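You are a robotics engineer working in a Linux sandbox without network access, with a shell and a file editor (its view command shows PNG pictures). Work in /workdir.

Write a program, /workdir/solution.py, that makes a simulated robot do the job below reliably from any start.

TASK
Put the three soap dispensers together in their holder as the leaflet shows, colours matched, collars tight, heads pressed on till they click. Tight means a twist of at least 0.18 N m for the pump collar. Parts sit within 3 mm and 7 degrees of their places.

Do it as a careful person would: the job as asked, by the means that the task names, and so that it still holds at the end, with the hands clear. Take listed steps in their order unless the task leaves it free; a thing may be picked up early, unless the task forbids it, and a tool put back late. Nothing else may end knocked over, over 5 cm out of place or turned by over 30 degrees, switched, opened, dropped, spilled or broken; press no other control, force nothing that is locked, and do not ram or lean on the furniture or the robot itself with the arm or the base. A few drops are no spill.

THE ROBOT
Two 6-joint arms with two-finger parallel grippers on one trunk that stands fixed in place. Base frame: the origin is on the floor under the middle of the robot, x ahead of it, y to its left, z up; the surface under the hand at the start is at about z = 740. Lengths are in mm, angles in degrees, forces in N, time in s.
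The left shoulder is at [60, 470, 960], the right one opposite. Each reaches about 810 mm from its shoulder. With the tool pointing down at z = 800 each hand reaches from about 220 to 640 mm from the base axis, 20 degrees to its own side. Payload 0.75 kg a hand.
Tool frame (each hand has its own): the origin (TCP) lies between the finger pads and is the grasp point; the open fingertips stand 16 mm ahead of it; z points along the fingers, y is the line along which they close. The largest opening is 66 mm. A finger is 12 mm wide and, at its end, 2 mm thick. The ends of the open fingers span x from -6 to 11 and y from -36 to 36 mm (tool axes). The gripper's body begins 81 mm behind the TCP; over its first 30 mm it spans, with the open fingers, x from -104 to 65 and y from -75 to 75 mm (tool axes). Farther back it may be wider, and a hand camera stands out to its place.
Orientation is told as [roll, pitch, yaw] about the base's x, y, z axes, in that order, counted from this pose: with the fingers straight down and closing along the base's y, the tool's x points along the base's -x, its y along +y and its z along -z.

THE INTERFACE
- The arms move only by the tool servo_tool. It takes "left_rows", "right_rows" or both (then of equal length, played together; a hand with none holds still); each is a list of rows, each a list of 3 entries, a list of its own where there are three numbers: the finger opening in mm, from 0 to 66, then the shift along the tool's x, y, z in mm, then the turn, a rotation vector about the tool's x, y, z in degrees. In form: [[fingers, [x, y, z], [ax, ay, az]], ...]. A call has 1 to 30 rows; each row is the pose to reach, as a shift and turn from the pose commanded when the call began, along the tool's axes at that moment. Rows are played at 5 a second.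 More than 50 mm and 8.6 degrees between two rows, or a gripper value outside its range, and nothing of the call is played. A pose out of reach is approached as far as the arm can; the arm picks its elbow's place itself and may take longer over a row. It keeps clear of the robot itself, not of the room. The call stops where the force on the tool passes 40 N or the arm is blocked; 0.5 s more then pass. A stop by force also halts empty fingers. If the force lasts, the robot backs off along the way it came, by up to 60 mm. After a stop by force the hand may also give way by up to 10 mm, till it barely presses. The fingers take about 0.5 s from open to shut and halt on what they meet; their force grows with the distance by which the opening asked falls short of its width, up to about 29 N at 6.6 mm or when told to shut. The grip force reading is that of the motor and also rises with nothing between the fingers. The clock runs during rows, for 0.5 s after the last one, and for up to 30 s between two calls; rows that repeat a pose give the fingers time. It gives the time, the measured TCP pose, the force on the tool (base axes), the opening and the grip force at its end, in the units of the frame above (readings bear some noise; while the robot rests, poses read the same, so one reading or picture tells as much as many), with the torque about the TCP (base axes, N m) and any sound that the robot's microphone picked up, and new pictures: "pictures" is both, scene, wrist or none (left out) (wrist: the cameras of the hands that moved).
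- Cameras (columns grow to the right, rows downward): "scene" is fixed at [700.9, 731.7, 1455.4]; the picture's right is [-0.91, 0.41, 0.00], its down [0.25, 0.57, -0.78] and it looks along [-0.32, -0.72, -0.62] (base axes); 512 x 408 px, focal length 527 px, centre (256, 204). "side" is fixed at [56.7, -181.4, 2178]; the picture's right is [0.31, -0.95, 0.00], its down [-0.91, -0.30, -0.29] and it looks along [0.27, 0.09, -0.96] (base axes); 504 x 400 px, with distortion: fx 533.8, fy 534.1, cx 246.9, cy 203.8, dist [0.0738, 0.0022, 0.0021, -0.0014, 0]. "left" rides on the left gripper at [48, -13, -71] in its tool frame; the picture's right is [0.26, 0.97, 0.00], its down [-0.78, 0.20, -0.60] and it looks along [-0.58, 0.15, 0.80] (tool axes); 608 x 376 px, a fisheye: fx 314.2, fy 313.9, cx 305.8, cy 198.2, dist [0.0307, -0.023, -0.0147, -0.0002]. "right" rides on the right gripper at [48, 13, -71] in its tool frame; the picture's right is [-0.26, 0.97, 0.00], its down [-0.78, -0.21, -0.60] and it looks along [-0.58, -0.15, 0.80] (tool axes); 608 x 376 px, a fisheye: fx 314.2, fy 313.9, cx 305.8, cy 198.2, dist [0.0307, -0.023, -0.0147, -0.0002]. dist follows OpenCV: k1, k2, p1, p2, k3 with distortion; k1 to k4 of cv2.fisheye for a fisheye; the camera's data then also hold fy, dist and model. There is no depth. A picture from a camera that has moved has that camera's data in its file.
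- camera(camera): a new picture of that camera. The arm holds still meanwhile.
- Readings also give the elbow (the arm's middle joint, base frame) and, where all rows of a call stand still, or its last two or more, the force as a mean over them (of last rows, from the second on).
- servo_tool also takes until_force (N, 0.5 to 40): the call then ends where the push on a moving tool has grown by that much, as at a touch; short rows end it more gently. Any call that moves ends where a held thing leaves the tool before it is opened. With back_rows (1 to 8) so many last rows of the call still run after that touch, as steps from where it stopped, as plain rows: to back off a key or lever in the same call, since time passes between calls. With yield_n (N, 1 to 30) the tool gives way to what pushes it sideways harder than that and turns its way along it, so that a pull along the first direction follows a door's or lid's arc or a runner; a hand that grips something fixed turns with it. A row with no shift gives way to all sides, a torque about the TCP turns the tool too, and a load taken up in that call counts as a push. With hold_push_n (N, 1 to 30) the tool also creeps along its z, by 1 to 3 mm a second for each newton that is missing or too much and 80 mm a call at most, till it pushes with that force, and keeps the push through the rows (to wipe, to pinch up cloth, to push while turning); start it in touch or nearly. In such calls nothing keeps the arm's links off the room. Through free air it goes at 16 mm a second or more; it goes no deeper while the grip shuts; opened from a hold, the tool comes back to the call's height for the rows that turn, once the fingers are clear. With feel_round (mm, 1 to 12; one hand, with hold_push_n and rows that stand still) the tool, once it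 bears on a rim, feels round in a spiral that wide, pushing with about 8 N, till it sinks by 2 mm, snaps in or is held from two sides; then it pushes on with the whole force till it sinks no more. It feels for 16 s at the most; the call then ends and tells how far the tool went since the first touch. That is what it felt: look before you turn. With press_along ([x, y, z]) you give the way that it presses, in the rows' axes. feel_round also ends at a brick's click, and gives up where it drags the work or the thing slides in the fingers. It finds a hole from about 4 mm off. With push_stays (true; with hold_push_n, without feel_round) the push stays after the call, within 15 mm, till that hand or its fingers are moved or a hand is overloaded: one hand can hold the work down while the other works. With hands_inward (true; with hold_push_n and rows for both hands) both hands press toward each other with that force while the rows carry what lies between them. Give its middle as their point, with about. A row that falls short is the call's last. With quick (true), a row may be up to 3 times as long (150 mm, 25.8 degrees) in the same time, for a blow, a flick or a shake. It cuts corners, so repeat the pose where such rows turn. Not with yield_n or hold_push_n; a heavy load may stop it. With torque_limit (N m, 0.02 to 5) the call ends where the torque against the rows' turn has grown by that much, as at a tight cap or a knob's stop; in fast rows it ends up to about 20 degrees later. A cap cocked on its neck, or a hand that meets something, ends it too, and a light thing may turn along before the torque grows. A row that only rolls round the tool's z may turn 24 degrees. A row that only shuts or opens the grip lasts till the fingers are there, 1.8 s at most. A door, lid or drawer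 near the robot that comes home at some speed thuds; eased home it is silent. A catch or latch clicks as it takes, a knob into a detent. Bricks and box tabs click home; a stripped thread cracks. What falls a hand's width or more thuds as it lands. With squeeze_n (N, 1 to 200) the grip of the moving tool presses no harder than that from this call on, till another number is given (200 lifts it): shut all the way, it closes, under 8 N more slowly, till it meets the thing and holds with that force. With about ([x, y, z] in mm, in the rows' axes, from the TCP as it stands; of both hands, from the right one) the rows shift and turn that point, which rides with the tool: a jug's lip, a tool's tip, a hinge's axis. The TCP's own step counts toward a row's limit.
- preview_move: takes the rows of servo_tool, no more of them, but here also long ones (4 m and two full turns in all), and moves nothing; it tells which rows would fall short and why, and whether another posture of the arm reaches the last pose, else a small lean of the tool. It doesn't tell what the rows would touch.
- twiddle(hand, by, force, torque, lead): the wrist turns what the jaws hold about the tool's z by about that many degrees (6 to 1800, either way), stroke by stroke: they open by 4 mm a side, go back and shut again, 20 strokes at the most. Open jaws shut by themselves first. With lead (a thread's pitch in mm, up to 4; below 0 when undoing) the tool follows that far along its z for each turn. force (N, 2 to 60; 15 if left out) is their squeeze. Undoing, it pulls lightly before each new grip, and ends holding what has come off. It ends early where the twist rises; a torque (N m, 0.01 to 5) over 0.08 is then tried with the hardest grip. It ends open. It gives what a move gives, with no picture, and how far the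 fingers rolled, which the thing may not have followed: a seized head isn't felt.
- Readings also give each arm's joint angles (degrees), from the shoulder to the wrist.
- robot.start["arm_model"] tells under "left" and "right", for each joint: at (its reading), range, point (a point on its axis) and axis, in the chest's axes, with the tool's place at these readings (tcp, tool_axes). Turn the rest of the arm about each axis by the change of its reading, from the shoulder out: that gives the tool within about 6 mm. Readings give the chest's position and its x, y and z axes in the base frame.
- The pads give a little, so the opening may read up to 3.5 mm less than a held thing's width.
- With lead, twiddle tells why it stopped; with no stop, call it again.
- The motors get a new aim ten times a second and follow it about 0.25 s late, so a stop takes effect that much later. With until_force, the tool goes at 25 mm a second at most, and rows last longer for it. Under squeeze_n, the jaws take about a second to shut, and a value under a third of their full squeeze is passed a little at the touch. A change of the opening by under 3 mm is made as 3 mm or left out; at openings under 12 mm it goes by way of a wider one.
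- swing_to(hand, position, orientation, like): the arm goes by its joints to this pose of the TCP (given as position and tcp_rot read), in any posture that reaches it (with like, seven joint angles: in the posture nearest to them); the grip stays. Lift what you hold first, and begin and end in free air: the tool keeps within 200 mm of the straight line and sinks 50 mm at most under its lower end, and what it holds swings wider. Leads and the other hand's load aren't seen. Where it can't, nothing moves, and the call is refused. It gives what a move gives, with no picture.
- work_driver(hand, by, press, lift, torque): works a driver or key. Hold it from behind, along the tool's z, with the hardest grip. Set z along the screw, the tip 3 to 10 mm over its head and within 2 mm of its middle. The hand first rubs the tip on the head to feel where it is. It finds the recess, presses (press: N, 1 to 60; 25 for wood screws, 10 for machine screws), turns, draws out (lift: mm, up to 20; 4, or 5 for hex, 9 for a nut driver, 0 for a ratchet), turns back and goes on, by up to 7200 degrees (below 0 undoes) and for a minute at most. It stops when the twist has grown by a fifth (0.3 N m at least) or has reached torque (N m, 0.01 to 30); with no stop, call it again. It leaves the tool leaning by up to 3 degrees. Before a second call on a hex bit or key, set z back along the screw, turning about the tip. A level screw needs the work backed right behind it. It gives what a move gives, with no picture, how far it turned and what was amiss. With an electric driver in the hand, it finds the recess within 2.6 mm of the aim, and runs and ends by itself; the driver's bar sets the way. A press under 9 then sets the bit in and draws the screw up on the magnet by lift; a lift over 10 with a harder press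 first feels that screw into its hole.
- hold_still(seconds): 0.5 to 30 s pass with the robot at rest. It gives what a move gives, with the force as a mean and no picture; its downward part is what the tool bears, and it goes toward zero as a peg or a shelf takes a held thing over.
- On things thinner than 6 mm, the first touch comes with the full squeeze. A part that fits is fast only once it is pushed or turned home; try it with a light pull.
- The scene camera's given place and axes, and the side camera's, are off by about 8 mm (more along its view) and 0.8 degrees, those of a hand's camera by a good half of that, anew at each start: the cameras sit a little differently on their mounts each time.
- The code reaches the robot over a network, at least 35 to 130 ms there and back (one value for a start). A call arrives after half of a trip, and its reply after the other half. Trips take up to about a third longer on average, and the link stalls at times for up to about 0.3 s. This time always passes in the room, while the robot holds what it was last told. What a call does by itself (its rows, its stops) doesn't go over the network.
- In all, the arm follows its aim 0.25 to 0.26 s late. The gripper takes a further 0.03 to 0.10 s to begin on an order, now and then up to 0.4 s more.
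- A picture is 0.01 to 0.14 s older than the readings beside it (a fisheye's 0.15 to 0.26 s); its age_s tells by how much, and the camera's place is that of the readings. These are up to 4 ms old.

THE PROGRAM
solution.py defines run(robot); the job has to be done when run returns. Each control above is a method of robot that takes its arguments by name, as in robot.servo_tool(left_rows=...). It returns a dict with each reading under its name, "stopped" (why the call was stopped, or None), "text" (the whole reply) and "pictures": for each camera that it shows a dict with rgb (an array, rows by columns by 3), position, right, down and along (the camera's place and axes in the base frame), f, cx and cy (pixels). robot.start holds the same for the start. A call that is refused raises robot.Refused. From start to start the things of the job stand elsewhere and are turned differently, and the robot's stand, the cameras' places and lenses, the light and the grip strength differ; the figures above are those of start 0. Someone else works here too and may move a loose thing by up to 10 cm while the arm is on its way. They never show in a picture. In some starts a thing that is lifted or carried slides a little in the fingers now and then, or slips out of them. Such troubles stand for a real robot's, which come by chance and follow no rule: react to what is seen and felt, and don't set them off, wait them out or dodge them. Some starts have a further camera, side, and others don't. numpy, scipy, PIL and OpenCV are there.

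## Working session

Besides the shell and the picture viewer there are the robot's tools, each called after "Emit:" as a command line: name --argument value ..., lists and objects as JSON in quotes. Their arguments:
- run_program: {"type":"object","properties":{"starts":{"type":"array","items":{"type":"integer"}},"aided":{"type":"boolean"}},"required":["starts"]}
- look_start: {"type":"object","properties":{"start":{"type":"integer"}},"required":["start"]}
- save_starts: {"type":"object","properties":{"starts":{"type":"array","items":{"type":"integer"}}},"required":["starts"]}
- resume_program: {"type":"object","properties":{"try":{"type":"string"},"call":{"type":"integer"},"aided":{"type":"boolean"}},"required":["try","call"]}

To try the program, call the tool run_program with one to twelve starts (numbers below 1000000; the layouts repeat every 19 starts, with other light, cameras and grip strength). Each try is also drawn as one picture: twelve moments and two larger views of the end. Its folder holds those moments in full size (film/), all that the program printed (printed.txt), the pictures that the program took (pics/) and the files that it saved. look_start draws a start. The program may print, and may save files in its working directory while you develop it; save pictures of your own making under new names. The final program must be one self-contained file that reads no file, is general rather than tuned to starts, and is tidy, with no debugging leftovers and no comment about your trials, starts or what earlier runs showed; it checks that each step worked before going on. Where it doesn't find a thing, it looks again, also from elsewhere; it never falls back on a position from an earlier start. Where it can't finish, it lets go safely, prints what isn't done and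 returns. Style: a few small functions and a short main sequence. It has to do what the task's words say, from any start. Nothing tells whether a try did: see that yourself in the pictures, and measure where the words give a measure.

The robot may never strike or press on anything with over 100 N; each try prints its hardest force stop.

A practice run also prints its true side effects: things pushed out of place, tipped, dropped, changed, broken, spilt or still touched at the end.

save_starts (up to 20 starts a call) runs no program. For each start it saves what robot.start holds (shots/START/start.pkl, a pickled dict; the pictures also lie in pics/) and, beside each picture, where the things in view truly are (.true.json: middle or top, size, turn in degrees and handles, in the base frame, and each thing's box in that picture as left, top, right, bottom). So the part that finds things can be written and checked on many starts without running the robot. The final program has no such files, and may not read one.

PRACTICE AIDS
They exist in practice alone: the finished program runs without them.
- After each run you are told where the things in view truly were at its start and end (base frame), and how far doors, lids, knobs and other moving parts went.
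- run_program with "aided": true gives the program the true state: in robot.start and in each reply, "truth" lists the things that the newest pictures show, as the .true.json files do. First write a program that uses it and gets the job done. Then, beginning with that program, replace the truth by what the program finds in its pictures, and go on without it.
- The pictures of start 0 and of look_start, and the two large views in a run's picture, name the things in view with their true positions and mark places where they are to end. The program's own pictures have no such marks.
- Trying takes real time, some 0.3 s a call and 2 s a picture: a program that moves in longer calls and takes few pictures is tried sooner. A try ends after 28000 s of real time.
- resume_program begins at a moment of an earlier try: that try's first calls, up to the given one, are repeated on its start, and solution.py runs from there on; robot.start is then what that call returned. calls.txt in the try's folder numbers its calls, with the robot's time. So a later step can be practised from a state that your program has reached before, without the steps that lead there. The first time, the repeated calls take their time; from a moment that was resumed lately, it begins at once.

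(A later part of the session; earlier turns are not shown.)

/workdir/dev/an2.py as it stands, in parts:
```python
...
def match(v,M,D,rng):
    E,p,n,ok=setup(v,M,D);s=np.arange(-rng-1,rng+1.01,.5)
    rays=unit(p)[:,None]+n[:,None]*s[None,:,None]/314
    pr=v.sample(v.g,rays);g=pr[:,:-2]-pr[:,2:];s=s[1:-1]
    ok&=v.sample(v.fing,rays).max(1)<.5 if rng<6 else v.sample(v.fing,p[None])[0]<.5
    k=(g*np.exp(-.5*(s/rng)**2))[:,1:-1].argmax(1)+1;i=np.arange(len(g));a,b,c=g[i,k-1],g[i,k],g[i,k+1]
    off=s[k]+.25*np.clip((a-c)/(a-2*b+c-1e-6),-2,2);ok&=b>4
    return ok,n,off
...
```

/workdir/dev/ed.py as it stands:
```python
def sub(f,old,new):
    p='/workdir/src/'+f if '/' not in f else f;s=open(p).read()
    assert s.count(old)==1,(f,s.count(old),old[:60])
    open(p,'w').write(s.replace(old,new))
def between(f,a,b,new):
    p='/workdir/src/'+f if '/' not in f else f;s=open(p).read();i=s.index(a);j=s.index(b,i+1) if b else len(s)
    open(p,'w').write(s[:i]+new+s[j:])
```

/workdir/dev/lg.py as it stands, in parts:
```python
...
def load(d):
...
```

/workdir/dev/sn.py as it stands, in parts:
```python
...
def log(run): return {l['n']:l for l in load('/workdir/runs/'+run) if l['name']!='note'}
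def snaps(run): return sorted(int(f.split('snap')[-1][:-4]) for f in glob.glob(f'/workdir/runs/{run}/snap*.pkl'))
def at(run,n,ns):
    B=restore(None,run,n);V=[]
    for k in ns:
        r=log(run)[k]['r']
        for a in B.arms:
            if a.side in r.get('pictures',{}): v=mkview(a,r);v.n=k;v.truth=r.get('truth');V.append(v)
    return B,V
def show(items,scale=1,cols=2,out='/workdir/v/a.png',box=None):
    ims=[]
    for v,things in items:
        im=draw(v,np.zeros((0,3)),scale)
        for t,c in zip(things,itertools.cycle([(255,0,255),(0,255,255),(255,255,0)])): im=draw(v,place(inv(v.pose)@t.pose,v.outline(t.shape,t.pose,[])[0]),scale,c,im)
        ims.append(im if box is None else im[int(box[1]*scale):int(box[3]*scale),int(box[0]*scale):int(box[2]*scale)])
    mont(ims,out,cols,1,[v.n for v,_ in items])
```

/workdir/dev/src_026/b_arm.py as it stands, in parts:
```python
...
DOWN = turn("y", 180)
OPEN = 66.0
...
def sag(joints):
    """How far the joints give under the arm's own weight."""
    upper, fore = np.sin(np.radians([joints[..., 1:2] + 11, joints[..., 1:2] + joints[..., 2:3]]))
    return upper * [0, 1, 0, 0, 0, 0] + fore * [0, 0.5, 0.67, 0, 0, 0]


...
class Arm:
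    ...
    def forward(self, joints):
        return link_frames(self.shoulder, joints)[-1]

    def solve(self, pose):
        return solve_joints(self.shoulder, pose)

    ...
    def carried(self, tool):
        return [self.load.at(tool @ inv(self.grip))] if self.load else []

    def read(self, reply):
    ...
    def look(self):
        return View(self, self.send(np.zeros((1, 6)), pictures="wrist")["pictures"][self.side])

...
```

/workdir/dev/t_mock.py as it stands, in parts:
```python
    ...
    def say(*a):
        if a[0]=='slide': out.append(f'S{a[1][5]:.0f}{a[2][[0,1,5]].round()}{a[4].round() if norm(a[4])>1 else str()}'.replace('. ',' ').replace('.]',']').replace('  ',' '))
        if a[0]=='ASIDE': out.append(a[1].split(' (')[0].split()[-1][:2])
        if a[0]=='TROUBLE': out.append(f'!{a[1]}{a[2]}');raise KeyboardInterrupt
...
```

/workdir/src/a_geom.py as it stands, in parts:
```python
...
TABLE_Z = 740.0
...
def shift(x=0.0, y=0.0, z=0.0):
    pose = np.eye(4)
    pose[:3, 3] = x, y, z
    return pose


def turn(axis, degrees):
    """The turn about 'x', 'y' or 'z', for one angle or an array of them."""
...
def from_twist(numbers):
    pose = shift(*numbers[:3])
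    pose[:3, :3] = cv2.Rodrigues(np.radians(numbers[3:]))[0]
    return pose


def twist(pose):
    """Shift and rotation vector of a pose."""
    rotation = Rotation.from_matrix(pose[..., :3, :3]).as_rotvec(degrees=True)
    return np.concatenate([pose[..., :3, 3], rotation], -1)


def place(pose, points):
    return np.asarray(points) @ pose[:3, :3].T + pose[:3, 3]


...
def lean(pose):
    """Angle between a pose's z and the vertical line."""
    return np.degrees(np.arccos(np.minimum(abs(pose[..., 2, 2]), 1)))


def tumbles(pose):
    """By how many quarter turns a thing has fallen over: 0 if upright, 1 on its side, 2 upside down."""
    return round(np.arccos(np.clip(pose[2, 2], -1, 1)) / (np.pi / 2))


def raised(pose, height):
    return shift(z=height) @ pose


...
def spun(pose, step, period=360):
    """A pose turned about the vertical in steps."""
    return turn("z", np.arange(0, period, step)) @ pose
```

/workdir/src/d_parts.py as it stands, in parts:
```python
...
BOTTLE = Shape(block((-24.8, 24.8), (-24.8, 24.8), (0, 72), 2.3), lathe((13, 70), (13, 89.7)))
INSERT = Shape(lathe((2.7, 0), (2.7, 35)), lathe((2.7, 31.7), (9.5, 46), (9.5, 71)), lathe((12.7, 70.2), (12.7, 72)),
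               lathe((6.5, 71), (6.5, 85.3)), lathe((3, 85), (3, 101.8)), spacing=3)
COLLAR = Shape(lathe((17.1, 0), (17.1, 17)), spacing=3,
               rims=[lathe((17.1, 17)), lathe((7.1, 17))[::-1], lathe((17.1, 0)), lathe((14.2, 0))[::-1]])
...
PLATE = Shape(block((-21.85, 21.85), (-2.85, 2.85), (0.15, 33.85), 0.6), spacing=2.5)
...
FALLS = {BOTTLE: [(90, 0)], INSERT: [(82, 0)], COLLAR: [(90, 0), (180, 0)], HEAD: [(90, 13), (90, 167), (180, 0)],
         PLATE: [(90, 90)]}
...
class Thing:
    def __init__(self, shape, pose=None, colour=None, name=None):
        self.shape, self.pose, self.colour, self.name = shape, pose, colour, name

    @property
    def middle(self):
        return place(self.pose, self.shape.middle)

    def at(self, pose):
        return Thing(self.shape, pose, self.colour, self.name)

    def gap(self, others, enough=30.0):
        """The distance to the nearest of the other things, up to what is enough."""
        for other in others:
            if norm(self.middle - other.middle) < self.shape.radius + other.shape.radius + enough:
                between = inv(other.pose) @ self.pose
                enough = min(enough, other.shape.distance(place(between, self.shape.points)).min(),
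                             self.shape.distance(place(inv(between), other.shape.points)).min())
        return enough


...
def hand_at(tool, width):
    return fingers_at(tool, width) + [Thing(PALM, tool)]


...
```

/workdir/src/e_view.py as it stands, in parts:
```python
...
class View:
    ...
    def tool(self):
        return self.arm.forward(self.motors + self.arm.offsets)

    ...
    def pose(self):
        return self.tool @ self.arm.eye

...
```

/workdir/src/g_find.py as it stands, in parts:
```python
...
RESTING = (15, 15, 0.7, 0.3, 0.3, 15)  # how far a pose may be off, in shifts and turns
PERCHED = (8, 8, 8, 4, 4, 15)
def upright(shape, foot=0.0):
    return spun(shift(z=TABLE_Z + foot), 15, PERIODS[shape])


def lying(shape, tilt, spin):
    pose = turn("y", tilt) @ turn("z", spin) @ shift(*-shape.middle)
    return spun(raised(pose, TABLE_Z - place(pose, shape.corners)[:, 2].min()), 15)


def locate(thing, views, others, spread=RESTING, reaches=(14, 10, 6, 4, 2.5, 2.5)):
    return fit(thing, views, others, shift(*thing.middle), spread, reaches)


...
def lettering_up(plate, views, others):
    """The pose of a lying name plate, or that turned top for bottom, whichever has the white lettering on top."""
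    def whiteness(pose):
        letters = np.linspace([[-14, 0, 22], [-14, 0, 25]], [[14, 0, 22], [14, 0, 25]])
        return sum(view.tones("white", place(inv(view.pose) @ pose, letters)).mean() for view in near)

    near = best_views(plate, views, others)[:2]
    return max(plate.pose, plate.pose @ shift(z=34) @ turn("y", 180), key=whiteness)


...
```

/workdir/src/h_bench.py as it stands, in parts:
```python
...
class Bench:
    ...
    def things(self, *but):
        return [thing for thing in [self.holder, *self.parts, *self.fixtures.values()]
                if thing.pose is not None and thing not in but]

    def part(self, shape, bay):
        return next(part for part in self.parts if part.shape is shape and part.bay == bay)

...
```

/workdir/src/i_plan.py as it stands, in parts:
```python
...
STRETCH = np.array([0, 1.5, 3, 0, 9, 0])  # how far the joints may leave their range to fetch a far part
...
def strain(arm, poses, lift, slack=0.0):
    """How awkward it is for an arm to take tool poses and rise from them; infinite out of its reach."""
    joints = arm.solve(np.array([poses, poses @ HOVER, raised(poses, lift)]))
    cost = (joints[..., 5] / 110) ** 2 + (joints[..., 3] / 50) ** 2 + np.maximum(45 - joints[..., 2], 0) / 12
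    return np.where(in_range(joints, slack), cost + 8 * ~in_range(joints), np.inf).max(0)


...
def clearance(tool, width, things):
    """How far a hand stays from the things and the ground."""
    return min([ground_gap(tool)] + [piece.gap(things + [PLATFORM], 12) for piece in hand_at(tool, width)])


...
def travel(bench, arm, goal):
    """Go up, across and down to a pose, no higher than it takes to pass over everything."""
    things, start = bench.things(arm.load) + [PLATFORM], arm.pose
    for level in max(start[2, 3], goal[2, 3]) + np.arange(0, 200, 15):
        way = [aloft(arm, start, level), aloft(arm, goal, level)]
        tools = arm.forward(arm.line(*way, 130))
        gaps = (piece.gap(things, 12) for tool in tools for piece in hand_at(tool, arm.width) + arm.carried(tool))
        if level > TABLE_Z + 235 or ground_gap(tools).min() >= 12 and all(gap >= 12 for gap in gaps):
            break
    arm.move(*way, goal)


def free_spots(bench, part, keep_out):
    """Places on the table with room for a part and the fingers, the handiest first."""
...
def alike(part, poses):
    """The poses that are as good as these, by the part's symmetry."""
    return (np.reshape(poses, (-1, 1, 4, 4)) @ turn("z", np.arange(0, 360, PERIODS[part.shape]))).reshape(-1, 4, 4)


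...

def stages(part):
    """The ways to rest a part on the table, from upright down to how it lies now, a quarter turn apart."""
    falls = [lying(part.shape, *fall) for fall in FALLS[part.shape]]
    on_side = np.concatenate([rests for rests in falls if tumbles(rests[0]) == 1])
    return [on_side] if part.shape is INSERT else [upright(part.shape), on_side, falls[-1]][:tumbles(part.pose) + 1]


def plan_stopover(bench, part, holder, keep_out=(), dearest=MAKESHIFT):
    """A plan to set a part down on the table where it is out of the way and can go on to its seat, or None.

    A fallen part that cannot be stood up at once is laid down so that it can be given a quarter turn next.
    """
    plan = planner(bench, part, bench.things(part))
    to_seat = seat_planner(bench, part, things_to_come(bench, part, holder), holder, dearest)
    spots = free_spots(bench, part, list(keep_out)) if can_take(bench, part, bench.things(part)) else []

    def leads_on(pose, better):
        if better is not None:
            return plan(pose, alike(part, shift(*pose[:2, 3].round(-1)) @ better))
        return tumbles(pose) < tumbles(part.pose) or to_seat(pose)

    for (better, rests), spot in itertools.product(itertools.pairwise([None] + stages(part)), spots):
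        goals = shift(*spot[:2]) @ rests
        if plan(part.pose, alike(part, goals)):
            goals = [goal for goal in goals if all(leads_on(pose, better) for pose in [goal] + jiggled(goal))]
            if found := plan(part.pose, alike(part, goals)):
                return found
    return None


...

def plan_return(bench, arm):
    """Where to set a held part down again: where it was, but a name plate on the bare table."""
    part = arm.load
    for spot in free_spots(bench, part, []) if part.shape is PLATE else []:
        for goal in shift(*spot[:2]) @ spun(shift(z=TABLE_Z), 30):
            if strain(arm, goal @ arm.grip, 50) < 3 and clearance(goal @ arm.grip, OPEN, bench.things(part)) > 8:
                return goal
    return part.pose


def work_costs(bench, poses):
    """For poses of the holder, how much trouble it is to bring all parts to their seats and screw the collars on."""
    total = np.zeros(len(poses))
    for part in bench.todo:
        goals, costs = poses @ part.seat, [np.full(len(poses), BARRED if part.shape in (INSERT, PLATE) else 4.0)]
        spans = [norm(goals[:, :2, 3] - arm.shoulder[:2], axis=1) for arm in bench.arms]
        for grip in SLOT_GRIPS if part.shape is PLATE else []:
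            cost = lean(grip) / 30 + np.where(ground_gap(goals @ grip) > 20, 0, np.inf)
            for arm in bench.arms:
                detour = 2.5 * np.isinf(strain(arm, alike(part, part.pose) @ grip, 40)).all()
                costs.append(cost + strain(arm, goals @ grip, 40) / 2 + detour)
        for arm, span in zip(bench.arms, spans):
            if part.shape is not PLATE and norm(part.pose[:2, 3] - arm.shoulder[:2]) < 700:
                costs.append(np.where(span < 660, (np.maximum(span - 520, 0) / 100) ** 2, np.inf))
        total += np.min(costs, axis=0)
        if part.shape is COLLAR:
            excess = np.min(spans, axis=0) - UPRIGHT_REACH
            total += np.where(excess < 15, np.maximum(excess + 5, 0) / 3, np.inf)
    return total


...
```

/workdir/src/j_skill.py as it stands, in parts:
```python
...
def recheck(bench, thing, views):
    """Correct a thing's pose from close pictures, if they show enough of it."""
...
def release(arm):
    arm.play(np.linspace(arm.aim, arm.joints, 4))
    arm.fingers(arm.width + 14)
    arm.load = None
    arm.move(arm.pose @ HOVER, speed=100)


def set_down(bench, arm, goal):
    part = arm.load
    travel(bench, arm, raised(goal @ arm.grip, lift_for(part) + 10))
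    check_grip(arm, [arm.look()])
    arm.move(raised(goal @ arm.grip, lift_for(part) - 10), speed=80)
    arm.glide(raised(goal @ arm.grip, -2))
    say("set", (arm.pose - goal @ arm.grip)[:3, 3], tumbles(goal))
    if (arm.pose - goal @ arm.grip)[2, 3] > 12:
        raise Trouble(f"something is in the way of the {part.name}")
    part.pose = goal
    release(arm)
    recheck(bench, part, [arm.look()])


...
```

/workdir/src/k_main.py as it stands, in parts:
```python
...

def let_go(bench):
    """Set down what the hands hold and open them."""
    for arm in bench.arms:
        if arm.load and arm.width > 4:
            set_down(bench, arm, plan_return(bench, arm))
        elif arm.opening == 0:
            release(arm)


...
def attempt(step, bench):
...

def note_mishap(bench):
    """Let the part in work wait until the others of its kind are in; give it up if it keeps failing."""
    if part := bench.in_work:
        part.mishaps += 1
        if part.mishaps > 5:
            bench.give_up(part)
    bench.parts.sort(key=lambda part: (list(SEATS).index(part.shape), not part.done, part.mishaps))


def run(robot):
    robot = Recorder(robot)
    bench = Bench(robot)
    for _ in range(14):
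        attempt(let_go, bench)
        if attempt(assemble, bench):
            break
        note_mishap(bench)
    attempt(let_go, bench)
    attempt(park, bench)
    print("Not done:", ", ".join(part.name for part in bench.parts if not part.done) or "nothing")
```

```bash
cd /workdir && cat dev/o.sh dev/r.sh; ls; ls runs 2>/dev/null | tail -20; cat dev/sn.py; cat dev/rec.py
```

```text
#!/bin/bash
# compact view of out.txt
sed -E 's/([0-9]\.[0-9])[0-9]+( |\])/\1\2/g; s/ +/ /g; s/\[ /[/g; s/ \]/]/g; s/ \[\]//' /workdir/runs/$1/out.txt
#!/bin/bash
# dev/r.sh RUN from to [grep -v pattern]
/workdir/dev/o.sh $1 | awk -F'[][ ]' -v a=$2 -v b=$3 '$2>=a && $2<=b' | grep -v -e ' g ' -e glided -e "${4:-XXXX}" | cut -c1-140
__pycache__
dev
ds
pics
runs
shots
solution.py
src
start0
v
027_start102
027_start103
027_start104
027_start105
027_start106
027_start107
027_start110
027_start111
027_start114
027_start117
029_start1
029_start13
029_start2
029_start4
030_start103
030_start106
030_start110
030_start114
030_start120
030_start121
"""exec: snapshot helpers. B,V=at(run,snap,[calls]) gives the bench at the snapshot and views at these calls"""
exec(open('/workdir/dev/dv.py').read())
exec(open('/workdir/dev/rec.py').read())
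REC=NS(n=0,clock=0);np.set_printoptions(precision=2,suppress=True,linewidth=200)
say=lambda *a:0
@functools.lru_cache(2)
def log(run): return {l['n']:l for l in load('/workdir/runs/'+run) if l['name']!='note'}
def snaps(run): return sorted(int(f.split('snap')[-1][:-4]) for f in glob.glob(f'/workdir/runs/{run}/snap*.pkl'))
def at(run,n,ns):
    B=restore(None,run,n);V=[]
    for k in ns:
        r=log(run)[k]['r']
        for a in B.arms:
            if a.side in r.get('pictures',{}): v=mkview(a,r);v.n=k;v.truth=r.get('truth');V.append(v)
    return B,V
def show(items,scale=1,cols=2,out='/workdir/v/a.png',box=None):
    ims=[]
    for v,things in items:
        im=draw(v,np.zeros((0,3)),scale)
        for t,c in zip(things,itertools.cycle([(255,0,255),(0,255,255),(255,255,0)])): im=draw(v,place(inv(v.pose)@t.pose,v.outline(t.shape,t.pose,[])[0]),scale,c,im)
        ims.append(im if box is None else im[int(box[1]*scale):int(box[3]*scale),int(box[0]*scale):int(box[2]*scale)])
    mont(ims,out,cols,1,[v.n for v,_ in items])
import pickle as _pickle
class Recorder:
    def __init__(s,robot):
        s._r=robot; s.start=robot.start; s.Refused=robot.Refused; s._f=open('log.pkl','wb'); s.n=0; s.truth=[]; s._dump('start',{},robot.start); global REC; REC=s
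    def _dump(s,name,kw,r):
        if s._f.tell()>30e6: s._f=open(f'log{s.n:05d}.pkl','wb')
        _pickle.dump(dict(n=s.n,name=name,kw=kw,r={k:(v if k!='pictures' else {c:{a:(b if a!='rgb' else cv2.imencode('.png',b)[1]) for a,b in p.items()} for c,p in v.items()}) for k,v in r.items()}),s._f); s._f.flush()
        s.truth=r.get('truth') or s.truth
        s.clock=r.get('clock',getattr(s,'__dict__').get('clock',0))
    def note(s,**kw): _pickle.dump(dict(n=s.n,name='note',**kw),s._f); s._f.flush()
    def __getattr__(s,name):
        def call(**kw):
            s.n+=1; r=getattr(s._r,name)(**kw); s._dump(name,kw,r); s.last=r; return r
        return call
def say(*a):
    with open('out.txt','a') as f, np.printoptions(precision=1,suppress=True,linewidth=200): print(f'[{REC.n} {REC.clock:.0f}]',*[round(x,2) if isinstance(x,float) else x for x in a],file=f)
def snap(b):
    S=dict(arms=[{k:v for k,v in a.__dict__.items() if k not in('robot','load')} for a in b.arms],loads=[b.parts.index(a.load) if a.load else None for a in b.arms],holder=b.holder.pose,parts=[{k:v for k,v in p.__dict__.items() if k!='shape'} for p in b.parts],
        fix=[(f.pose,'RACK' if f.shape is RACK else 'STAND' if f.shape is STAND else f.shape.points) for f in b.fixtures.values()],
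        rest={k:v for k,v in b.__dict__.items() if k not in('arms','holder','parts','fixtures','sightings',"given_up","in_work")})
    _pickle.dump(S,open(f'snap{REC.n}.pkl','wb'))
def restore(robot,run,n):
    S=_pickle.load(open(f'/workdir/runs/{run}/snap{n}.pkl','rb'));b=Bench.__new__(Bench);b.given_up=[];b.in_work=None;b.__dict__.update(S['rest']);b.arms=[]
    b.holder=Thing(HOLDER,S['holder'],'white','holder');b.parts=[Part(s,y) for s in SEATS for y in POCKETS]
    for d,l in zip(S['arms'],S['loads']):
        a=Arm.__new__(Arm);a.__dict__.update(d);a.robot,a.load=robot,None if l is None else b.parts[l];b.arms.append(a)
    for p,d in zip(b.parts,S['parts']): p.__dict__.update(d)
    b.fixtures=[Thing(globals()[x] if isinstance(x,str) else Shape(x,spacing=25),pose) for pose,x in S['fix']];b.fixtures={f.shape:f for f in b.fixtures}
    REC.n=n
    return b
def tell(bench,part):
    T=[t for t in REC.truth if part.name.split(' (')[0] in t['name']];H=[t for t in REC.truth if 'holder' in t['name']]
    if T and H:
        t=min(T,key=lambda t:norm(t['centre']-part.middle));h=shift(*H[0]['centre'][:2],740)@turn('z',H[0]['yaw'])
        say('TRUE',t['name'],place(inv(h),t['centre']),t['foot_top_z'],wrap(t['yaw']-H[0]['yaw']),t['tilt'])

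def _safe(f):
    def g(*a):
        try: f(*a)
        except Exception as e: say('HOOK',repr(e))
    return g
snap,tell=_safe(snap),_safe(tell)
```

```bash
cd /workdir && dev/r.sh 030_start120 230 330 | head -50; echo ------; dev/o.sh 030_start110 | grep -n -e INSTALL -e TROUBLE -e MEDDLE -e ASIDE -e fallen | sed -n 1,80p | cut -c1-150
```

```text
[233 446] grip [0.3 0.2 -0.4 0.3 -0.2 -0.3] 0.88
[233 446] track holder 0 0 0 0.9 0.98
[233 446] recheck holder [-2.2 1.1 -0.2 -0. 0.1 -0.]
[246 460] rim [0.7 -0.2 22.8]
[259 473] down [0.8 -1.8 -0.3] [1.4 -2.4 9.5]
[263 479] TRUE blue bottle [81.3 13.8 55.] [750.0, 840.0] 0.0 0
[263 479] track bottle (blue) 0 0 0 1.0 1.0
[263 479] recheck bottle (blue) [-1.2 -2.1 -0.4 -0. 0. -0.4]
[263 479] INSTALL bottle (green)
[263 479] ASIDE bottle (green) [380. -60. 740. -0. -0. -120.]
[266 487] track bottle (green) 0 0 0 0.8 0.91
[266 487] recheck bottle (green) [-0.1 0. -1.8 -0.9 0. 0.]
[277 499] grasp left 30.0 [-0.2 0.3 1.2 0.2 -0.5 -0.8] 49.4
[280 508] grip [-0.7 0.2 -0.2 0.4 37.3 0.2] 0.83
[281 510] TROUBLE the left arm stopped: out of reach 
[281 510] TROUBLE out of the left arm's reach 
[324 619] track holder 0 0 0 0.9 0.94
[324 619] track pump insert (orange) 0 0 0 1.0 1.0
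[324 619] track pump insert (green) 0 0 0 0.9 0.97
[324 619] track pump insert (blue) 0 0 0 0.9 0.99
[324 619] track collar (orange) 0 0 0 0.9 0.98
[324 619] track collar (green) 0 0 0 0.9 0.96
[324 619] track collar (blue) 0 0 0 1.0 1.0
[324 619] track pump head (orange) 0 0 0 0.9 0.96
[324 619] track pump head (green) 0 0 0 1.0 1.0
[324 619] track pump head (blue) 0 0 0 0.9 0.98
[324 619] track name plate (orange) 0 0 0 1.0 1.0
[324 619] track name plate (green) 0 0 0 1.0 0.99
[324 619] track name plate (blue) 0 0 0 0.9 0.99
[324 619] fallen bottle (green) (90, 0) 0.6 0.68
[324 619] MISSING ['bottle (green)']
------
4:[41 101] ASIDE bottle (blue) [460. 200. 740. 0. 0. 60.]
31:[69 149] ASIDE collar (orange) [320. -220. 740. 0. 0. 0.]
56:[95 191] ASIDE pump head (green) [480. 280. 740. -0. -0. -120.]
146:[188 333] INSTALL bottle (orange)
147:[190 340] TROUBLE the bottle (orange) is not where it should be 
163:[231 442] fallen bottle (orange) (90, 0) 0.6 0.99
165:[231 442] MEDDLE bottle (green) 1
166:[231 442] ASIDE bottle (green) [483.3 111.6 764.8 11.8 -89.4 11.8]
196:[265 507] TROUBLE meddled 
212:[307 608] fallen bottle (green) (90, 0) 0.9 0.68
214:[307 608] INSTALL bottle (blue)
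302:[384 709] INSTALL bottle (green)
303:[384 709] ASIDE bottle (green) [460. 80. 740. -0. -0. -120.]
380:[458 809] INSTALL bottle (orange)
445:[515 881] INSTALL pump insert (orange)
498:[566 950] MEDDLE pump insert (green) 1
499:[566 950] ASIDE pump insert (green) [376.3 -314.8 743. -74.5 74.5 -117.1]
539:[608 1012] TROUBLE meddled 
551:[648 1109] fallen pump insert (green) (82, 0) 1.0 0.68
553:[648 1109] INSTALL pump insert (blue)
601:[692 1166] INSTALL pump insert (green)
655:[743 1233] INSTALL collar (orange)
753:[842 1395] MEDDLE collar (green) 1
754:[842 1395] ASIDE collar (green) [457.8 51.8 757.1 -14.2 108.2 100.8]
778:[868 1442] TROUBLE meddled 
787:[908 1538] fallen collar (green) (90, 0) 0.8 0.68
788:[908 1538] fallen collar (green) (180, 0) 0.6 0.88
790:[908 1538] MEDDLE collar (blue) 1
791:[908 1538] ASIDE collar (blue) [357.8 -291.8 757.1 58.1 75.7 -58.1]
820:[939 1589] MEDDLE failed collar (blue)
821:[939 1589] TROUBLE meddled 
830:[980 1697] fallen collar (blue) (90, 0) 0.8 0.68
831:[980 1697] fallen collar (blue) (180, 0) 0.6 0.82
833:[980 1697] INSTALL collar (blue)
834:[980 1697] ASIDE collar (blue) [340. -280. 740. 0. 0. -60.]
1026:[1179 2005] TROUBLE the collar (blue) does not get tight 
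1037:[1220 2106] INSTALL collar (green)
1038:[1220 2106] ASIDE collar (green) [440. 60. 740. -0. -0. -120.]
1163:[1349 2320] INSTALL collar (blue)
1498:[1692 2693] TROUBLE the collar (blue) does not get tight 
1508:[1734 2793] INSTALL collar (blue)
1837:[2071 3162] TROUBLE the collar (blue) does not get tight 
1847:[2112 3261] INSTALL collar (blue)
2180:[2453 3633] TROUBLE the collar (blue) does not get tight 
2190:[2494 3733] INSTALL collar (blue)
2525:[2837 4109] TROUBLE the collar (blue) does not get tight 
2533:[2879 4210] INSTALL pump head (orange)
2597:[2939 4327] MEDDLE pump head (green) 1
2598:[2939 4327] ASIDE pump head (green) [446.2 196.9 751.9 -37.9 87.3 56.6]
2622:[2966 4377] TROUBLE meddled 
2627:[3006 4475] fallen pump head (green) (90, 13) 1.0 0.68
2628:[3006 4475] fallen pump head (green) (90, 167) 0.7 1.0
2629:[3006 4475] fallen pump head (green) (180, 0) 0.8 1.0
2631:[3006 4475] INSTALL pump head (green)
2632:[3006 4475] ASIDE pump head (green) [460. 200. 740. -0. -0. -135.]
2661:[3037 4529] TROUBLE the left arm stopped: out of reach 
2666:[3079 4636] fallen pump head (green) (90, 13) 0.7 1.0
2667:[3079 4636] fallen pump head (green) (90, 167) 0.7 1.0
2668:[3079 4636] fallen pump head (green) (180, 0) 0.8 1.0
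2670:[3079 4636] INSTALL pump head (green)
2737:[3143 4747] INSTALL name plate (orange)
2841:[3232 4862] MEDDLE name plate (green) 1
2842:[3232 4862] ASIDE name plate (green) [428. 88. 742.9 -84.9 35.2 -35.2]
2869:[3262 4922] TROUBLE meddled 
2872:[3302 5021] fallen name plate (green) (90, 90) 1.0 0.68
2874:[3302 5021] INSTALL name plate (blue)
2875:[3302 5021] ASIDE name plate (blue) [320. 140. 740. 0. 0. 120.]
2991:[3409 5164] INSTALL name plate (green)
2992:[3409 5164] ASIDE name plate (green) [440. 100. 740. 0. 0. -30.]
3087:[3500 5295] INSTALL pump head (orange)
3091:[3502 5300] INSTALL pump head (green)
```

```bash
cd /workdir && cat > /tmp/a.py <<'E'
exec(open('/workdir/dev/sn.py').read())
run='030_start120';L=log(run);print(snaps(run))
B,_=at(run,263,[]);arm=B.arms[1];part=B.part(BOTTLE,'green');print(twist(part.pose))
arm.read(L[277]['r']);grip=inv(part.pose)@arm.pose;print('grip',twist(grip))
for n in range(277,283):
    l=L[n];kw=l['kw'];
    if 'left_rows' not in kw: continue
    arm.read(L[n-1]['r']);p0=arm.pose
    zs=[]
    for r in kw['left_rows']:
        t=p0@from_twist(np.array(r[1]+r[2]));zs.append(place(t@inv(grip),BOTTLE.corners)[:,2].min()-740)
    arm.read(l['r']);print(n,np.round(zs),arm.pose[:3,3],arm.width,arm.force,l['r'].get('heard'),l['r']['stopped'])
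    if l['r'].get('truth'): print([ (t['name'],t['centre'],t['tilt'],t['yaw']) for t in l['r']['truth'] if 'green bottle' in t['name']])
E
python /tmp/a.py
```

```text
[72, 215, 263, 444, 494, 543, 721, 862, 975, 1044, 1152, 1230, 1328, 1330]
[ 460.59  -10.32  764.59  119.56   15.07 -119.66]
grip [ -6.24   1.32  59.96  -1.29 119.56  -1.66]
277 [0. 0. 0.] [402.85 -26.5  770.88] 49.4 [-2.3  3.   1.6] None None
[('green bottle', [423.0, -17.0, 765.0], 90, 23.0)]
278 [ 1. 11. 25. 34. 34. 34.] [402.46 -25.32 786.34] 49.4 [ 0.6 -1.9 -5. ] None None
[('green bottle', [422.0, -16.0, 780.0], 90, -43.0)]
279 [ 11.  24.  46.  58.  55.  48.  37.  25.  13.   0. -12. -23. -31. -37. -41. -42. -40. -36. -31. -25. -18. -12.  -6.  -2.   1.   2.   2.   2.] [385.16 -55.   835.92] 49.0 [ 0.3 -1.6  0.7] None None
[('green bottle', [389.0, -51.0, 822.0], 38, 60.0)]
280 [35.] [385.16 -55.   835.92] 49.0 [ 0.  -0.7  0.7] None None
[('green bottle', [389.0, -51.0, 822.0], 38, 60.0)]
281 [37. 33. 29. 25. 19. 15. 12. 10.  8.  8.  8.  8.] [376.51 -59.92 813.75] 49.0 [-7.7  6.2  3.8] None None
[('green bottle', [377.0, -60.0, 800.0], 17, 58.0)]
282 [ 12.  23.  46.  75. 109. 143. 174. 196. 206. 204. 202. 200. 198. 197. 195. 194. 192. 191. 190. 189. 186. 184. 181. 180. 178. 178. 177. 177. 178. 178.] [326.11 293.52 995.2 ] 49.0 [ 4.6 -1.6 -0.3] None None
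[('green bottle', [316.0, 301.0, 987.0], 90, 55.0)]
```

```bash
cd /workdir && cat > /tmp/a.py <<'E'
exec(open('/workdir/dev/sn.py').read())
run='030_start120';L=log(run)
B,_=at(run,263,[]);arm=B.arms[1];part=B.part(BOTTLE,'green')
arm.read(L[277]['r']);grip=inv(part.pose)@arm.pose
for n in (279,):
    l=L[n];kw=l['kw'];
    arm.read(L[n-1]['r']);p0=arm.forward(arm.motors-sag(arm.motors))
    for r in kw['left_rows']:
        m=arm.solve(p0@from_twist(np.array(r[1]+r[2])));m=m+sag(m);t=arm.forward(m+arm.offsets)
        print(t[:3,3],round(place(t@inv(grip),BOTTLE.corners)[:,2].min()-740),round(float(lean(t@inv(grip)))),m)
E
python /tmp/a.py
```

```text
[402.14 -24.4  782.93] 11 90 [-64.87  62.53  44.98  33.29  71.09  86.12]
[402.37 -25.22 795.61] 24 90 [-64.89  61.4   44.73  33.11  72.13  86.75]
[402.49 -25.49 817.8 ] 46 90 [-64.89  59.52  44.13  32.74  74.23  88.04]
[402.6  -25.43 829.59] 58 90 [-64.87  58.61  43.6   32.52  75.45  88.8 ]
[401.75 -24.51 827.19] 55 89 [-64.74  58.62  43.86  31.94  75.36  88.9 ]
[399.56 -22.42 821.53] 48 87 [-64.35  58.64  44.4   30.27  75.17  89.17]
[396.18 -19.76 813.77] 37 85 [-63.75  58.66  45.09  27.63  74.89  89.61]
[392.01 -17.56 805.66] 26 81 [-62.94  58.7   45.7   24.12  74.55  90.19]
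[386.9  -15.71 797.19] 14 77 [-61.96  58.74  46.37  19.85  74.13  90.9 ]
[380.84 -14.28 788.73] 2 72 [-60.83  58.78  47.13  14.93  73.65  91.73]
[374.13 -13.56 780.97] -10 67 [-59.58  58.84  47.97   9.46  73.12  92.66]
[367.14 -13.78 774.52] -20 61 [-58.23  58.89  48.88   3.56  72.54  93.66]
[360.37 -15.08 769.85] -29 55 [-56.8   58.96  49.84  -2.68  71.94  94.74]
[354.35 -17.48 767.27] -34 49 [-55.32  59.02  50.83  -9.13  71.31  95.86]
[349.61 -20.85 766.89] -37 43 [-53.81  59.09  51.84 -15.7   70.68  97.02]
[346.58 -24.97 768.63] -37 37 [-52.3   59.15  52.84 -22.28  70.06  98.18]
[345.53 -29.52 772.23] -35 31 [-50.82  59.22  53.82 -28.75  69.45  99.33]
[346.55 -34.15 777.34] -30 26 [-49.39  59.28  54.77 -35.    68.87 100.46]
[349.5  -38.5  783.47] -24 21 [-48.03  59.35  55.66 -40.93  68.33 101.53]
[354.06 -42.31 790.11] -16 16 [-46.77  59.4   56.49 -46.43  67.83 102.53]
[359.69 -45.4  796.78] -9 12 [-45.63  59.46  57.24 -51.39  67.39 103.43]
[365.76 -47.69 802.99] -1 8 [-44.65  59.5   57.88 -55.68  67.01 104.21]
[371.58 -49.25 808.34] 6 5 [-43.84  59.54  58.42 -59.22  66.7  104.86]
[376.45 -50.19 812.48] 11 3 [-43.23  59.57  58.81 -61.88  66.47 105.34]
[379.73 -50.67 815.13] 14 2 [-42.85  59.58  59.07 -63.56  66.33 105.65]
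[380.9  -50.82 816.06] 15 1 [-42.71  59.59  59.15 -64.14  66.28 105.76]
[380.9  -50.82 816.06] 15 1 [-42.71  59.59  59.15 -64.14  66.28 105.76]
[380.9  -50.82 816.06] 15 1 [-42.71  59.59  59.15 -64.14  66.28 105.76]
```

```bash
cd /workdir && cat > /tmp/a.py <<'E'
exec(open('/workdir/dev/sn.py').read())
import re
items=[]
for run in sorted(os.path.basename(p) for p in glob.glob('/workdir/runs/030_*')):
    lines=open(f'/workdir/runs/{run}/out.txt').read().split('\n');L=log(run)
    for i,l in enumerate(lines):
        m=re.match(r'\[(\d+) \d+\] recheck collar',l)
        if not m: continue
        n=int(m.group(1));s=max([k for k in snaps(run) if k<=n],default=None)
        if s is None: continue
        B,V=at(run,s,[n])
        if not V: continue
        v=V[0];T=[t for t in v.truth if 'collar' in t['name'] and t['centre'][2]<760 and t['tilt'] in (0,1,179,180)]
        if not T: continue
        t=min(T,key=lambda t:norm(t['centre']-v.tool[:3,3]))
        if norm(t['centre']-v.tool[:3,3])>80: continue
        v.in_hand=v.in_hand[:2]
        up=shift(*t['centre'][:2],740);dn=up@shift(z=17)@turn('y',180);c=Thing(COLLAR,up,'grey','c')
        R=[max((locate(c.at(shift(x,y)@p),[v],[],sp) for x,y in [(0,0),(3,0),(-3,0),(0,3),(0,-3)]),key=lambda r:r[1]) for sp in (RESTING,PERCHED) for p in (up,dn)]
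        print(run,n,t['tilt'],round(float(lean(v.tool))),[round(r[1],2) for r in R])
        if t['tilt']>90 or len(items)<2: items.append((v,[c.at(R[0][0]),c.at(R[1][0])]))
show([(v,[]) for v,_ in items[:8]],2.5,4,box=(240,60,400,220))
E
python /tmp/a.py
```

```text
030_start103 595 0 20 [np.float64(1.0), np.float64(0.5), np.float64(1.0), np.float64(0.5)]
030_start103 713 0 50 [np.float64(1.0), np.float64(0.52), np.float64(1.0), np.float64(0.58)]
030_start103 780 0 50 [np.float64(0.75), np.float64(0.48), np.float64(0.83), np.float64(0.45)]
030_start103 876 0 50 [np.float64(1.0), np.float64(0.58), np.float64(1.0), np.float64(0.61)]
030_start103 878 0 0 [np.float64(1.0), np.float64(0.5), np.float64(1.0), np.float64(0.5)]
030_start103 1019 0 40 [np.float64(1.0), np.float64(0.5), np.float64(1.0), np.float64(0.5)]
030_start103 1021 0 0 [np.float64(1.0), np.float64(0.5), np.float64(1.0), np.float64(0.5)]
030_start106 623 0 50 [np.float64(1.0), np.float64(0.78), np.float64(1.0), np.float64(0.8)]
030_start106 693 0 50 [np.float64(0.94), np.float64(0.57), np.float64(0.93), np.float64(0.62)]
030_start106 778 0 49 [np.float64(1.0), np.float64(0.51), np.float64(1.0), np.float64(0.55)]
030_start106 780 0 1 [np.float64(1.0), np.float64(0.5), np.float64(1.0), np.float64(0.5)]
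030_start106 917 0 40 [np.float64(1.0), np.float64(0.5), np.float64(1.0), np.float64(0.5)]
030_start106 919 0 1 [np.float64(1.0), np.float64(0.5), np.float64(1.0), np.float64(0.5)]
030_start106 1028 0 20 [np.float64(1.0), np.float64(0.5), np.float64(1.0), np.float64(0.5)]
030_start110 745 0 10 [np.float64(1.0), np.float64(0.5), np.float64(1.0), np.float64(0.5)]
030_start110 844 0 50 [np.float64(1.0), np.float64(0.56), np.float64(1.0), np.float64(0.62)]
030_start110 911 0 50 [np.float64(0.99), np.float64(0.6), np.float64(0.97), np.float64(0.65)]
030_start110 1006 180 39 [np.float64(0.79), np.float64(1.0), np.float64(0.65), np.float64(0.98)]
030_start110 1008 180 0 [np.float64(0.78), np.float64(0.97), np.float64(0.75), np.float64(0.97)]
030_start110 1246 0 52 [np.float64(1.0), np.float64(0.72), np.float64(1.0), np.float64(0.74)]
030_start110 1248 0 20 [np.float64(1.0), np.float64(0.5), np.float64(1.0), np.float64(0.5)]
030_start114 598 0 10 [np.float64(1.0), np.float64(0.5), np.float64(1.0), np.float64(0.5)]
030_start114 710 0 49 [np.float64(1.0), np.float64(0.53), np.float64(1.0), np.float64(0.58)]
030_start114 783 0 50 [np.float64(0.99), np.float64(0.59), np.float64(0.99), np.float64(0.61)]
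030_start114 882 0 54 [np.float64(1.0), np.float64(0.67), np.float64(1.0), np.float64(0.75)]
030_start114 885 0 0 [np.float64(1.0), np.float64(0.5), np.float64(1.0), np.float64(0.5)]
030_start114 1084 180 0 [np.float64(0.78), np.float64(0.96), np.float64(0.76), np.float64(0.97)]
030_start114 1126 180 40 [np.float64(0.83), np.float64(0.99), np.float64(0.62), np.float64(0.99)]
030_start114 1183 0 40 [np.float64(1.0), np.float64(0.5), np.float64(1.0), np.float64(0.5)]
030_start114 1185 0 0 [np.float64(1.0), np.float64(0.5), np.float64(1.0), np.float64(0.5)]
030_start120 545 0 0 [np.float64(0.26), np.float64(0.2), np.float64(0.22), np.float64(0.2)]
030_start120 655 0 50 [np.float64(0.94), np.float64(0.57), np.float64(0.97), np.float64(0.47)]
030_start120 749 0 50 [np.float64(0.38), np.float64(0.33), np.float64(0.43), np.float64(0.48)]
030_start120 752 0 0 [np.float64(0.28), np.float64(0.49), np.float64(0.24), np.float64(0.27)]
030_start121 549 0 0 [np.float64(0.99), np.float64(0.5), np.float64(0.99), np.float64(0.5)]
030_start121 703 0 50 [np.float64(0.9), np.float64(0.57), np.float64(0.92), np.float64(0.65)]
030_start121 755 180 56 [np.float64(0.85), np.float64(0.93), np.float64(0.86), np.float64(0.94)]
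030_start121 800 180 40 [np.float64(0.79), np.float64(1.0), np.float64(0.79), np.float64(1.0)]
030_start121 854 0 49 [np.float64(1.0), np.float64(0.53), np.float64(1.0), np.float64(0.62)]
030_start121 856 0 0 [np.float64(1.0), np.float64(0.5), np.float64(1.0), np.float64(0.5)]
030_start121 971 0 0 [np.float64(1.0), np.float64(0.5), np.float64(1.0), np.float64(0.5)]
```

```bash
cd /workdir && cp -r src dev/src_030 && cat > /tmp/e.py <<'E'
exec(open('/workdir/dev/ed.py').read())
sub('d_parts.py','''    def at(self, pose):
        return Thing(self.shape, pose, self.colour, self.name)
''','''    @property
    def altitude(self):
        return place(self.pose, self.shape.corners)[:, 2].min() - TABLE_Z

    @property
    def overturned(self):
        """The pose at which it would fill the same space, top for bottom."""
        return self.pose @ shift(z=2 * self.shape.middle[2]) @ DOWN

    def at(self, pose):
        return Thing(self.shape, pose, self.colour, self.name)
''')
sub('g_find.py','''def lying(shape, tilt, spin):
    pose = turn("y", tilt) @ turn("z", spin) @ shift(*-shape.middle)
    return spun(raised(pose, TABLE_Z - place(pose, shape.corners)[:, 2].min()), 15)
''','''def grounded(shape, pose):
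    return spun(raised(pose, -Thing(shape, pose).altitude), 15)


def lying(shape, tilt, spin):
    return grounded(shape, turn("y", tilt) @ turn("z", spin) @ shift(*-shape.middle))
''')
sub('g_find.py','''plate.pose @ shift(z=34) @ turn("y", 180), key''','''plate.overturned, key''')
sub('i_plan.py','''        gaps = (piece.gap(things, 12) for tool in tools for piece in hand_at(tool, arm.width) + arm.carried(tool))
''','''        pieces = (piece for tool in tools for piece in hand_at(tool, arm.width) + arm.carried(tool))
        gaps = (min(piece.gap(things, 12), piece.altitude) for piece in pieces)
''')
between('i_plan.py','def plan_return','def work_costs','''def return_places(bench, arm):
    """Where to set a held part down again: where it was, or on the bare table, upright, lying or just as it is held."""
    part, shape = arm.load, arm.load.shape
    if shape is not PLATE and strain(arm, part.pose @ arm.grip, 30, STRETCH) < np.inf:
        yield part.pose
    for rests in stages(shape) + [grounded(shape, DOWN @ inv(arm.grip))]:
        spots = (alike(part, shift(*spot[:2]) @ rests) for spot in free_spots(bench, part, []))
        handy = (goal for goals in spots for goal in goals[strain(arm, goals @ arm.grip, 50) < 3])
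        yield from itertools.islice((goal for goal in handy if abs((goal @ arm.grip)[2, 1]) < 0.25
                                     and clearance(goal @ arm.grip, OPEN, bench.things(part)) > 8), 1)


''')
between('i_plan.py','def stages','def plan_stopover','''def stages(shape):
    """The ways to rest a part on the table, from upright to upside down, a quarter turn apart."""
    falls = [lying(shape, *fall) for fall in FALLS[shape]]
    alike_falls = [np.concatenate(list(rests)) for _, rests in itertools.groupby(falls, lambda rests: tumbles(rests[0]))]
    return [upright(shape)] * (shape is not INSERT) + alike_falls


''')
sub('i_plan.py','''    for (better, rests), spot in itertools.product(itertools.pairwise([None] + stages(part)), spots):
''','''    ladder = itertools.pairwise([None] + stages(part.shape)[:tumbles(part.pose) + 1])
    for (better, rests), spot in itertools.product(ladder, spots):
''')
sub('j_skill.py','''    part.pose = goal
    release(arm)
    recheck(bench, part, [arm.look()])
''','''    had_fallen, part.pose = tumbles(part.pose), goal
    release(arm)
    view = arm.look()
    recheck(bench, part, [view])
    if part.shape is COLLAR and had_fallen:  # on its side, its two ends look alike
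        part.pose = max(part.pose, part.overturned, key=lambda pose: locate(part.at(pose), [view], [])[1])
        say("END", tumbles(part.pose))
''')
between('k_main.py','def let_go','def note_mishap','''def attempt(step, *arguments):
    try:
        step(*arguments)
    except (RuntimeError, ValueError) as trouble:
        say("TROUBLE", trouble, "" if isinstance(trouble, Trouble) else __import__("traceback").format_exc())
        print(f"Trouble: {trouble}.")
        return False
    return True


def let_go(bench):
    """Set down what the hands hold and open them."""
    for arm in bench.arms:
        places = return_places(bench, arm)
        while arm.load and arm.width > 4 and (goal := next(places, None)) is not None:
            attempt(set_down, bench, arm, goal)
        if arm.opening == 0:
            release(arm)


''')
sub('k_main.py','attempt(park, bench)','attempt(bench.make_way, None)')
E
python /tmp/e.py; cat dev/t_mock.py | head -80; cat dev/t_fall.py; cat dev/dv.py
```

```text
"""python dev/t_mock.py EDGE JITTER layouts.. : the whole job on the mock robot, from the true layouts (or a RUN's first snapshot)"""
import sys
ARGS=sys.argv[1:];sys.argv=['x']
exec(open('/workdir/dev/mock.py').read())
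exec(open('/workdir/dev/t_plan.py').read().split('for s in map')[0].split('\n',1)[1])
_close,_Bench=close_on,Bench
for s in ARGS[2:]:
    close_on,Bench=_close,_Bench;say=lambda *a:0;t=time.time();rng=np.random.default_rng([int(ARGS[1]),len(s),int(s.split('start')[-1])])
    if '_' in s:
        REC=NS(n=0,clock=0);B=restore(None,s,min(int(f.split('snap')[-1][:-4]) for f in glob.glob(f'runs/{s}/snap*.pkl')))
    else:
        B=truth_bench(s)
        if int(ARGS[1]):
            d=shift(*rng.uniform(-15,15,2))@shift(450)@turn('z',rng.uniform(-2,2))@shift(-450)
            for p in B.things(): p.pose=d@p.pose
            for p in rng.choice([B.holder]*4+[p for p in B.parts if p.shape not in CARRIERS],1):
                for _ in range(50):
                    q=shift(*rng.uniform(-70,70,2))@p.pose
                    if p.at(q).gap(B.things(p))>10 and 265<place(q,p.shape.points)[:,0].min() and place(q,p.shape.points)[:,0].max()<675: p.pose=q;break
        edge=min(int(ARGS[0]),min(place(p.pose,p.shape.points)[:,0].min() for p in B.things())-5);B.bare&=CELLS[...,0]>edge
    R=mock(B);out=[]
    def say(*a):
        if a[0]=='slide': out.append(f'S{a[1][5]:.0f}{a[2][[0,1,5]].round()}{a[4].round() if norm(a[4])>1 else str()}'.replace('. ',' ').replace('.]',']').replace('  ',' '))
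        if a[0]=='ASIDE': out.append(a[1].split(' (')[0].split()[-1][:2])
        if a[0]=='TROUBLE': out.append(f'!{a[1]}{a[2]}');raise KeyboardInterrupt
    Bench=lambda r:B;Recorder=lambda r:r;_print=print;print=lambda *a,**k:out.append(' '.join(a)) if a[0].startswith('Not') and a[1]!='nothing' else 0
    try: run(R)
    except KeyboardInterrupt: pass
    print=_print;print(s,*out,'|',round(R.clock),round(time.time()-t),'s',flush=True)
"""python dev/t_fall.py SEED N : plans for fallen parts, from snapshots of run 026"""
exec(open('/workdir/dev/pv.py').read())
rng=np.random.default_rng(int(sys.argv[1]));runs=[os.path.basename(r) for r in sorted(glob.glob('/workdir/runs/026_*'))]
K=[(s,f) for s in FALLS for f in FALLS[s]]
for k in range(int(sys.argv[2])):
    shape,fall=K[k%len(K)];R=rng.choice(runs);C=[B for n in snaps(R) if (B:=restore(None,R,n)).todo[0].shape is shape and B.height(B.todo[0])==np.inf];B=C[rng.integers(len(C))];p=B.todo[0];p.mishaps=1
    while 1:
        u=rng.random();c=u*p.middle+(1-u)*B.holder.middle+rng.normal(0,50,3);P=shift(*c[:2])@turn('z',rng.uniform(0,360))@lying(shape,*fall)[0]
        if p.at(P).gap(B.things(p))>1 and c[0]>260: break
    p.pose=P;out=[];t=time.time();g=p.gap(B.things(p))
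    for _ in range(7):
        pl=plan_move(B,p)
        if not pl and p.mishaps<3: p.mishaps=3;out.append('m');continue
        if not pl: out.append('NONE'+('' if can_take(B,p,B.things(p)) else ' untakeable'));break
        l0=lean(p.pose@pl[1]);p.pose=pl[3];out.append(f'{pl[0].side[0]}{l0:.0f}/{lean(pl[3]@pl[1]):.0f}>{tumbles(p.pose)}')
        if B.height(p)<5: break
    print(NAMES[shape],fall,c[:2].round(),round(g),*out,round(time.time()-t),'s',flush=True)
import sys,pickle,glob,types,os; sys.path.insert(0,'/workdir/dev')
from mont import mont
from lg import load
for f in sorted(glob.glob('/workdir/src/*.py')): exec(compile(open(f).read(),f,'exec'))
NS=types.SimpleNamespace
CAL={(0,'left'):([0.5,-0.2,0,-2.4,-0.4,-1.7],[-4.3,-4.7,4.9,-0.1,0.4,0.3]),(0,'right'):([-0.9,-0.1,0.3,0.5,1.5,-2.7],[-2.2,1.1,0.7,-0.1,0.2,0.1]),
(2,'left'):([-0.2,0,-0.2,0.1,0.2,-4.1],[-1.4,2.7,1,-0.2,-0.3,-0.3]),(2,'right'):([-0.3,0,-0.1,1,0.4,-0.7],[1.5,-0.6,8.2,0.4,0.6,0.3]),
(9,'left'):([0.6,-0.4,-0.1,-1.5,1.2,-3.6],[-0.8,-2.6,-3.1,-0.3,-0.1,-0.1]),(9,'right'):([-0.4,-0.1,-0.2,3.1,-0.8,-2.8],[-2.6,3.3,5,-0.1,0.1,0.1])}
def mkarm(s,side):
    A=Arm(NS(start=pickle.load(open(f'/workdir/shots/{s}/start.pkl','rb'))),side)
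    if (s,side) in CAL: A.offsets=np.array(CAL[s,side][0]);A.eye=A.nominal_eye@from_twist(CAL[s,side][1])
    return A
def dec(p): return p if p['rgb'].ndim==3 else dict(p,rgb=cv2.imdecode(p['rgb'],1))
def mkview(A,r): A.read(r);return View(A,dec(r['pictures'][A.side]))
def logviews(d,upto=10**9):
    L=load(d);st=dict(L[0]['r']);st['pictures']={k:dec(p) for k,p in st['pictures'].items()};AR={s:Arm(NS(start=st),s) for s in ('left','right')};V=[]
    for l in L:
        if l['name']=='note' or l['n']>upto: continue
        for s,A in AR.items():
            if s+'_position' in l['r']: A.read(l['r'])
            if s in l['r'].get('pictures',{}): v=View(A,dec(l['r']['pictures'][s]));v.n=l['n'];v.truth=l['r'].get('truth');V.append(v)
    return L,AR,V
def draw(v,pts,scale=2,col=(0,255,0),img=None,gamma=.7):
    im=(255*(np.clip(cv2.resize(v.rgb,None,fx=scale,fy=scale,interpolation=cv2.INTER_CUBIC),0,255)/255)**gamma).astype(np.uint8) if img is None else img
    for u in (v.pixels(pts)+.5)*scale-.5:
        x,y=np.round(u).astype(int)
        if 0<=y<im.shape[0] and 0<=x<im.shape[1]: im[y:y+1+(scale>2),x:x+1+(scale>2)]=col
    return im
def crop(v,pts,size=400,pad=15,**k):
    u=v.pixels(pts);c=(u.min(0)+u.max(0))/2;h=(u.max(0)-u.min(0)).max()/2+pad;sc=min(size/(2*h),5)
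    im=draw(v,pts,sc,**k);return cv2.getRectSubPix(im,(size,size),tuple(np.round(c*sc)+.5))
def fitdims(make,D,sig,obs,nposes,psig,reaches=(8,5,3,3)):
    """obs: (view,colour,posefn(x)->pose,pose index,others,variant)"""
    D0=np.array(D,float);x=np.r_[D0,np.zeros(6*nposes)];n=len(D0)
    def model(x,vis):
        sh={k:make(x[:n],k) for k in {o[5] for o in obs}};out=[]
        for v,c,pf,i,oth,k in obs:
            P=pf(x[n+6*i:n+6*i+6]);p,nn=v.outline(sh[k],P,oth if vis else []);out.append((unit(place(inv(v.pose)@P,p)),nn))
        return out
    for reach in reaches:
        E=[]
        for (p,nn),o in zip(model(x,1),obs):
            m=o[0].edges(o[1],p,nn,reach);ok=~np.isnan(m);E.append((unit(p+nn*m[:,None]/314)[ok],nn[ok]))
        def res(x):
            r=[]
            for (p,nn),(e,en) in zip(model(x,0),E):
                j=(norm(e[:,None]-p,axis=2)+(en@nn.T<.7)).argmin(1);r.append((e*nn[j]).sum(1)*314)
            return np.concatenate(r)
        for _ in range(2):
            r=res(x);w=1/np.sqrt(1+(r/(reach/4))**2);J=np.array([(res(x+.02*e)-r)/.02 for e in np.eye(len(x))]).T;w*=abs(J).max(1)<25;J*=w[:,None]
            Pm=np.diag(4/np.r_[np.broadcast_to(sig,n),np.tile(psig,nposes)]**2);x=x-np.linalg.solve(J.T@J+Pm,J.T@(r*w)+Pm@(x-np.r_[D0,np.zeros(6*nposes)]))
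    print(x[:n],'res',np.median(abs(r)).round(2),len(r));print(x[n:].reshape(-1,6))
    return x,model(x,1)
def pics(d,ns,out='/workdir/v/a.png',cols=2,box=None,scale=1):
    L=load('/workdir/runs/'+d);ims=[];lab=[]
    for l in L:
        if l['name']!='note' and l['n'] in ns:
            for c,p in l['r']['pictures'].items():
                im=(255*(dec(p)['rgb']/255)**.75).astype(np.uint8);ims.append(im[box[1]:box[3],box[0]:box[2]] if box else im);lab.append(l['n'])
    mont(ims,out,cols,scale,lab)
def calls(d,ns):
    for l in load('/workdir/runs/'+d):
        if l['name']!='note' and l['n'] in ns:
            s='left' if 'left_rows' in l['kw'] else 'right';r=l['r'];row=l['kw'][s+'_rows'][-1]
            print(l['n'],r['clock'],round(row[0]),np.round(row[1],1),np.round(row[2],1),r[s+'_position'],r[s+'_joint angles'],r[s+'_wrist_force'],r[s+'_gripper_width'],r['stopped'] or '')
```

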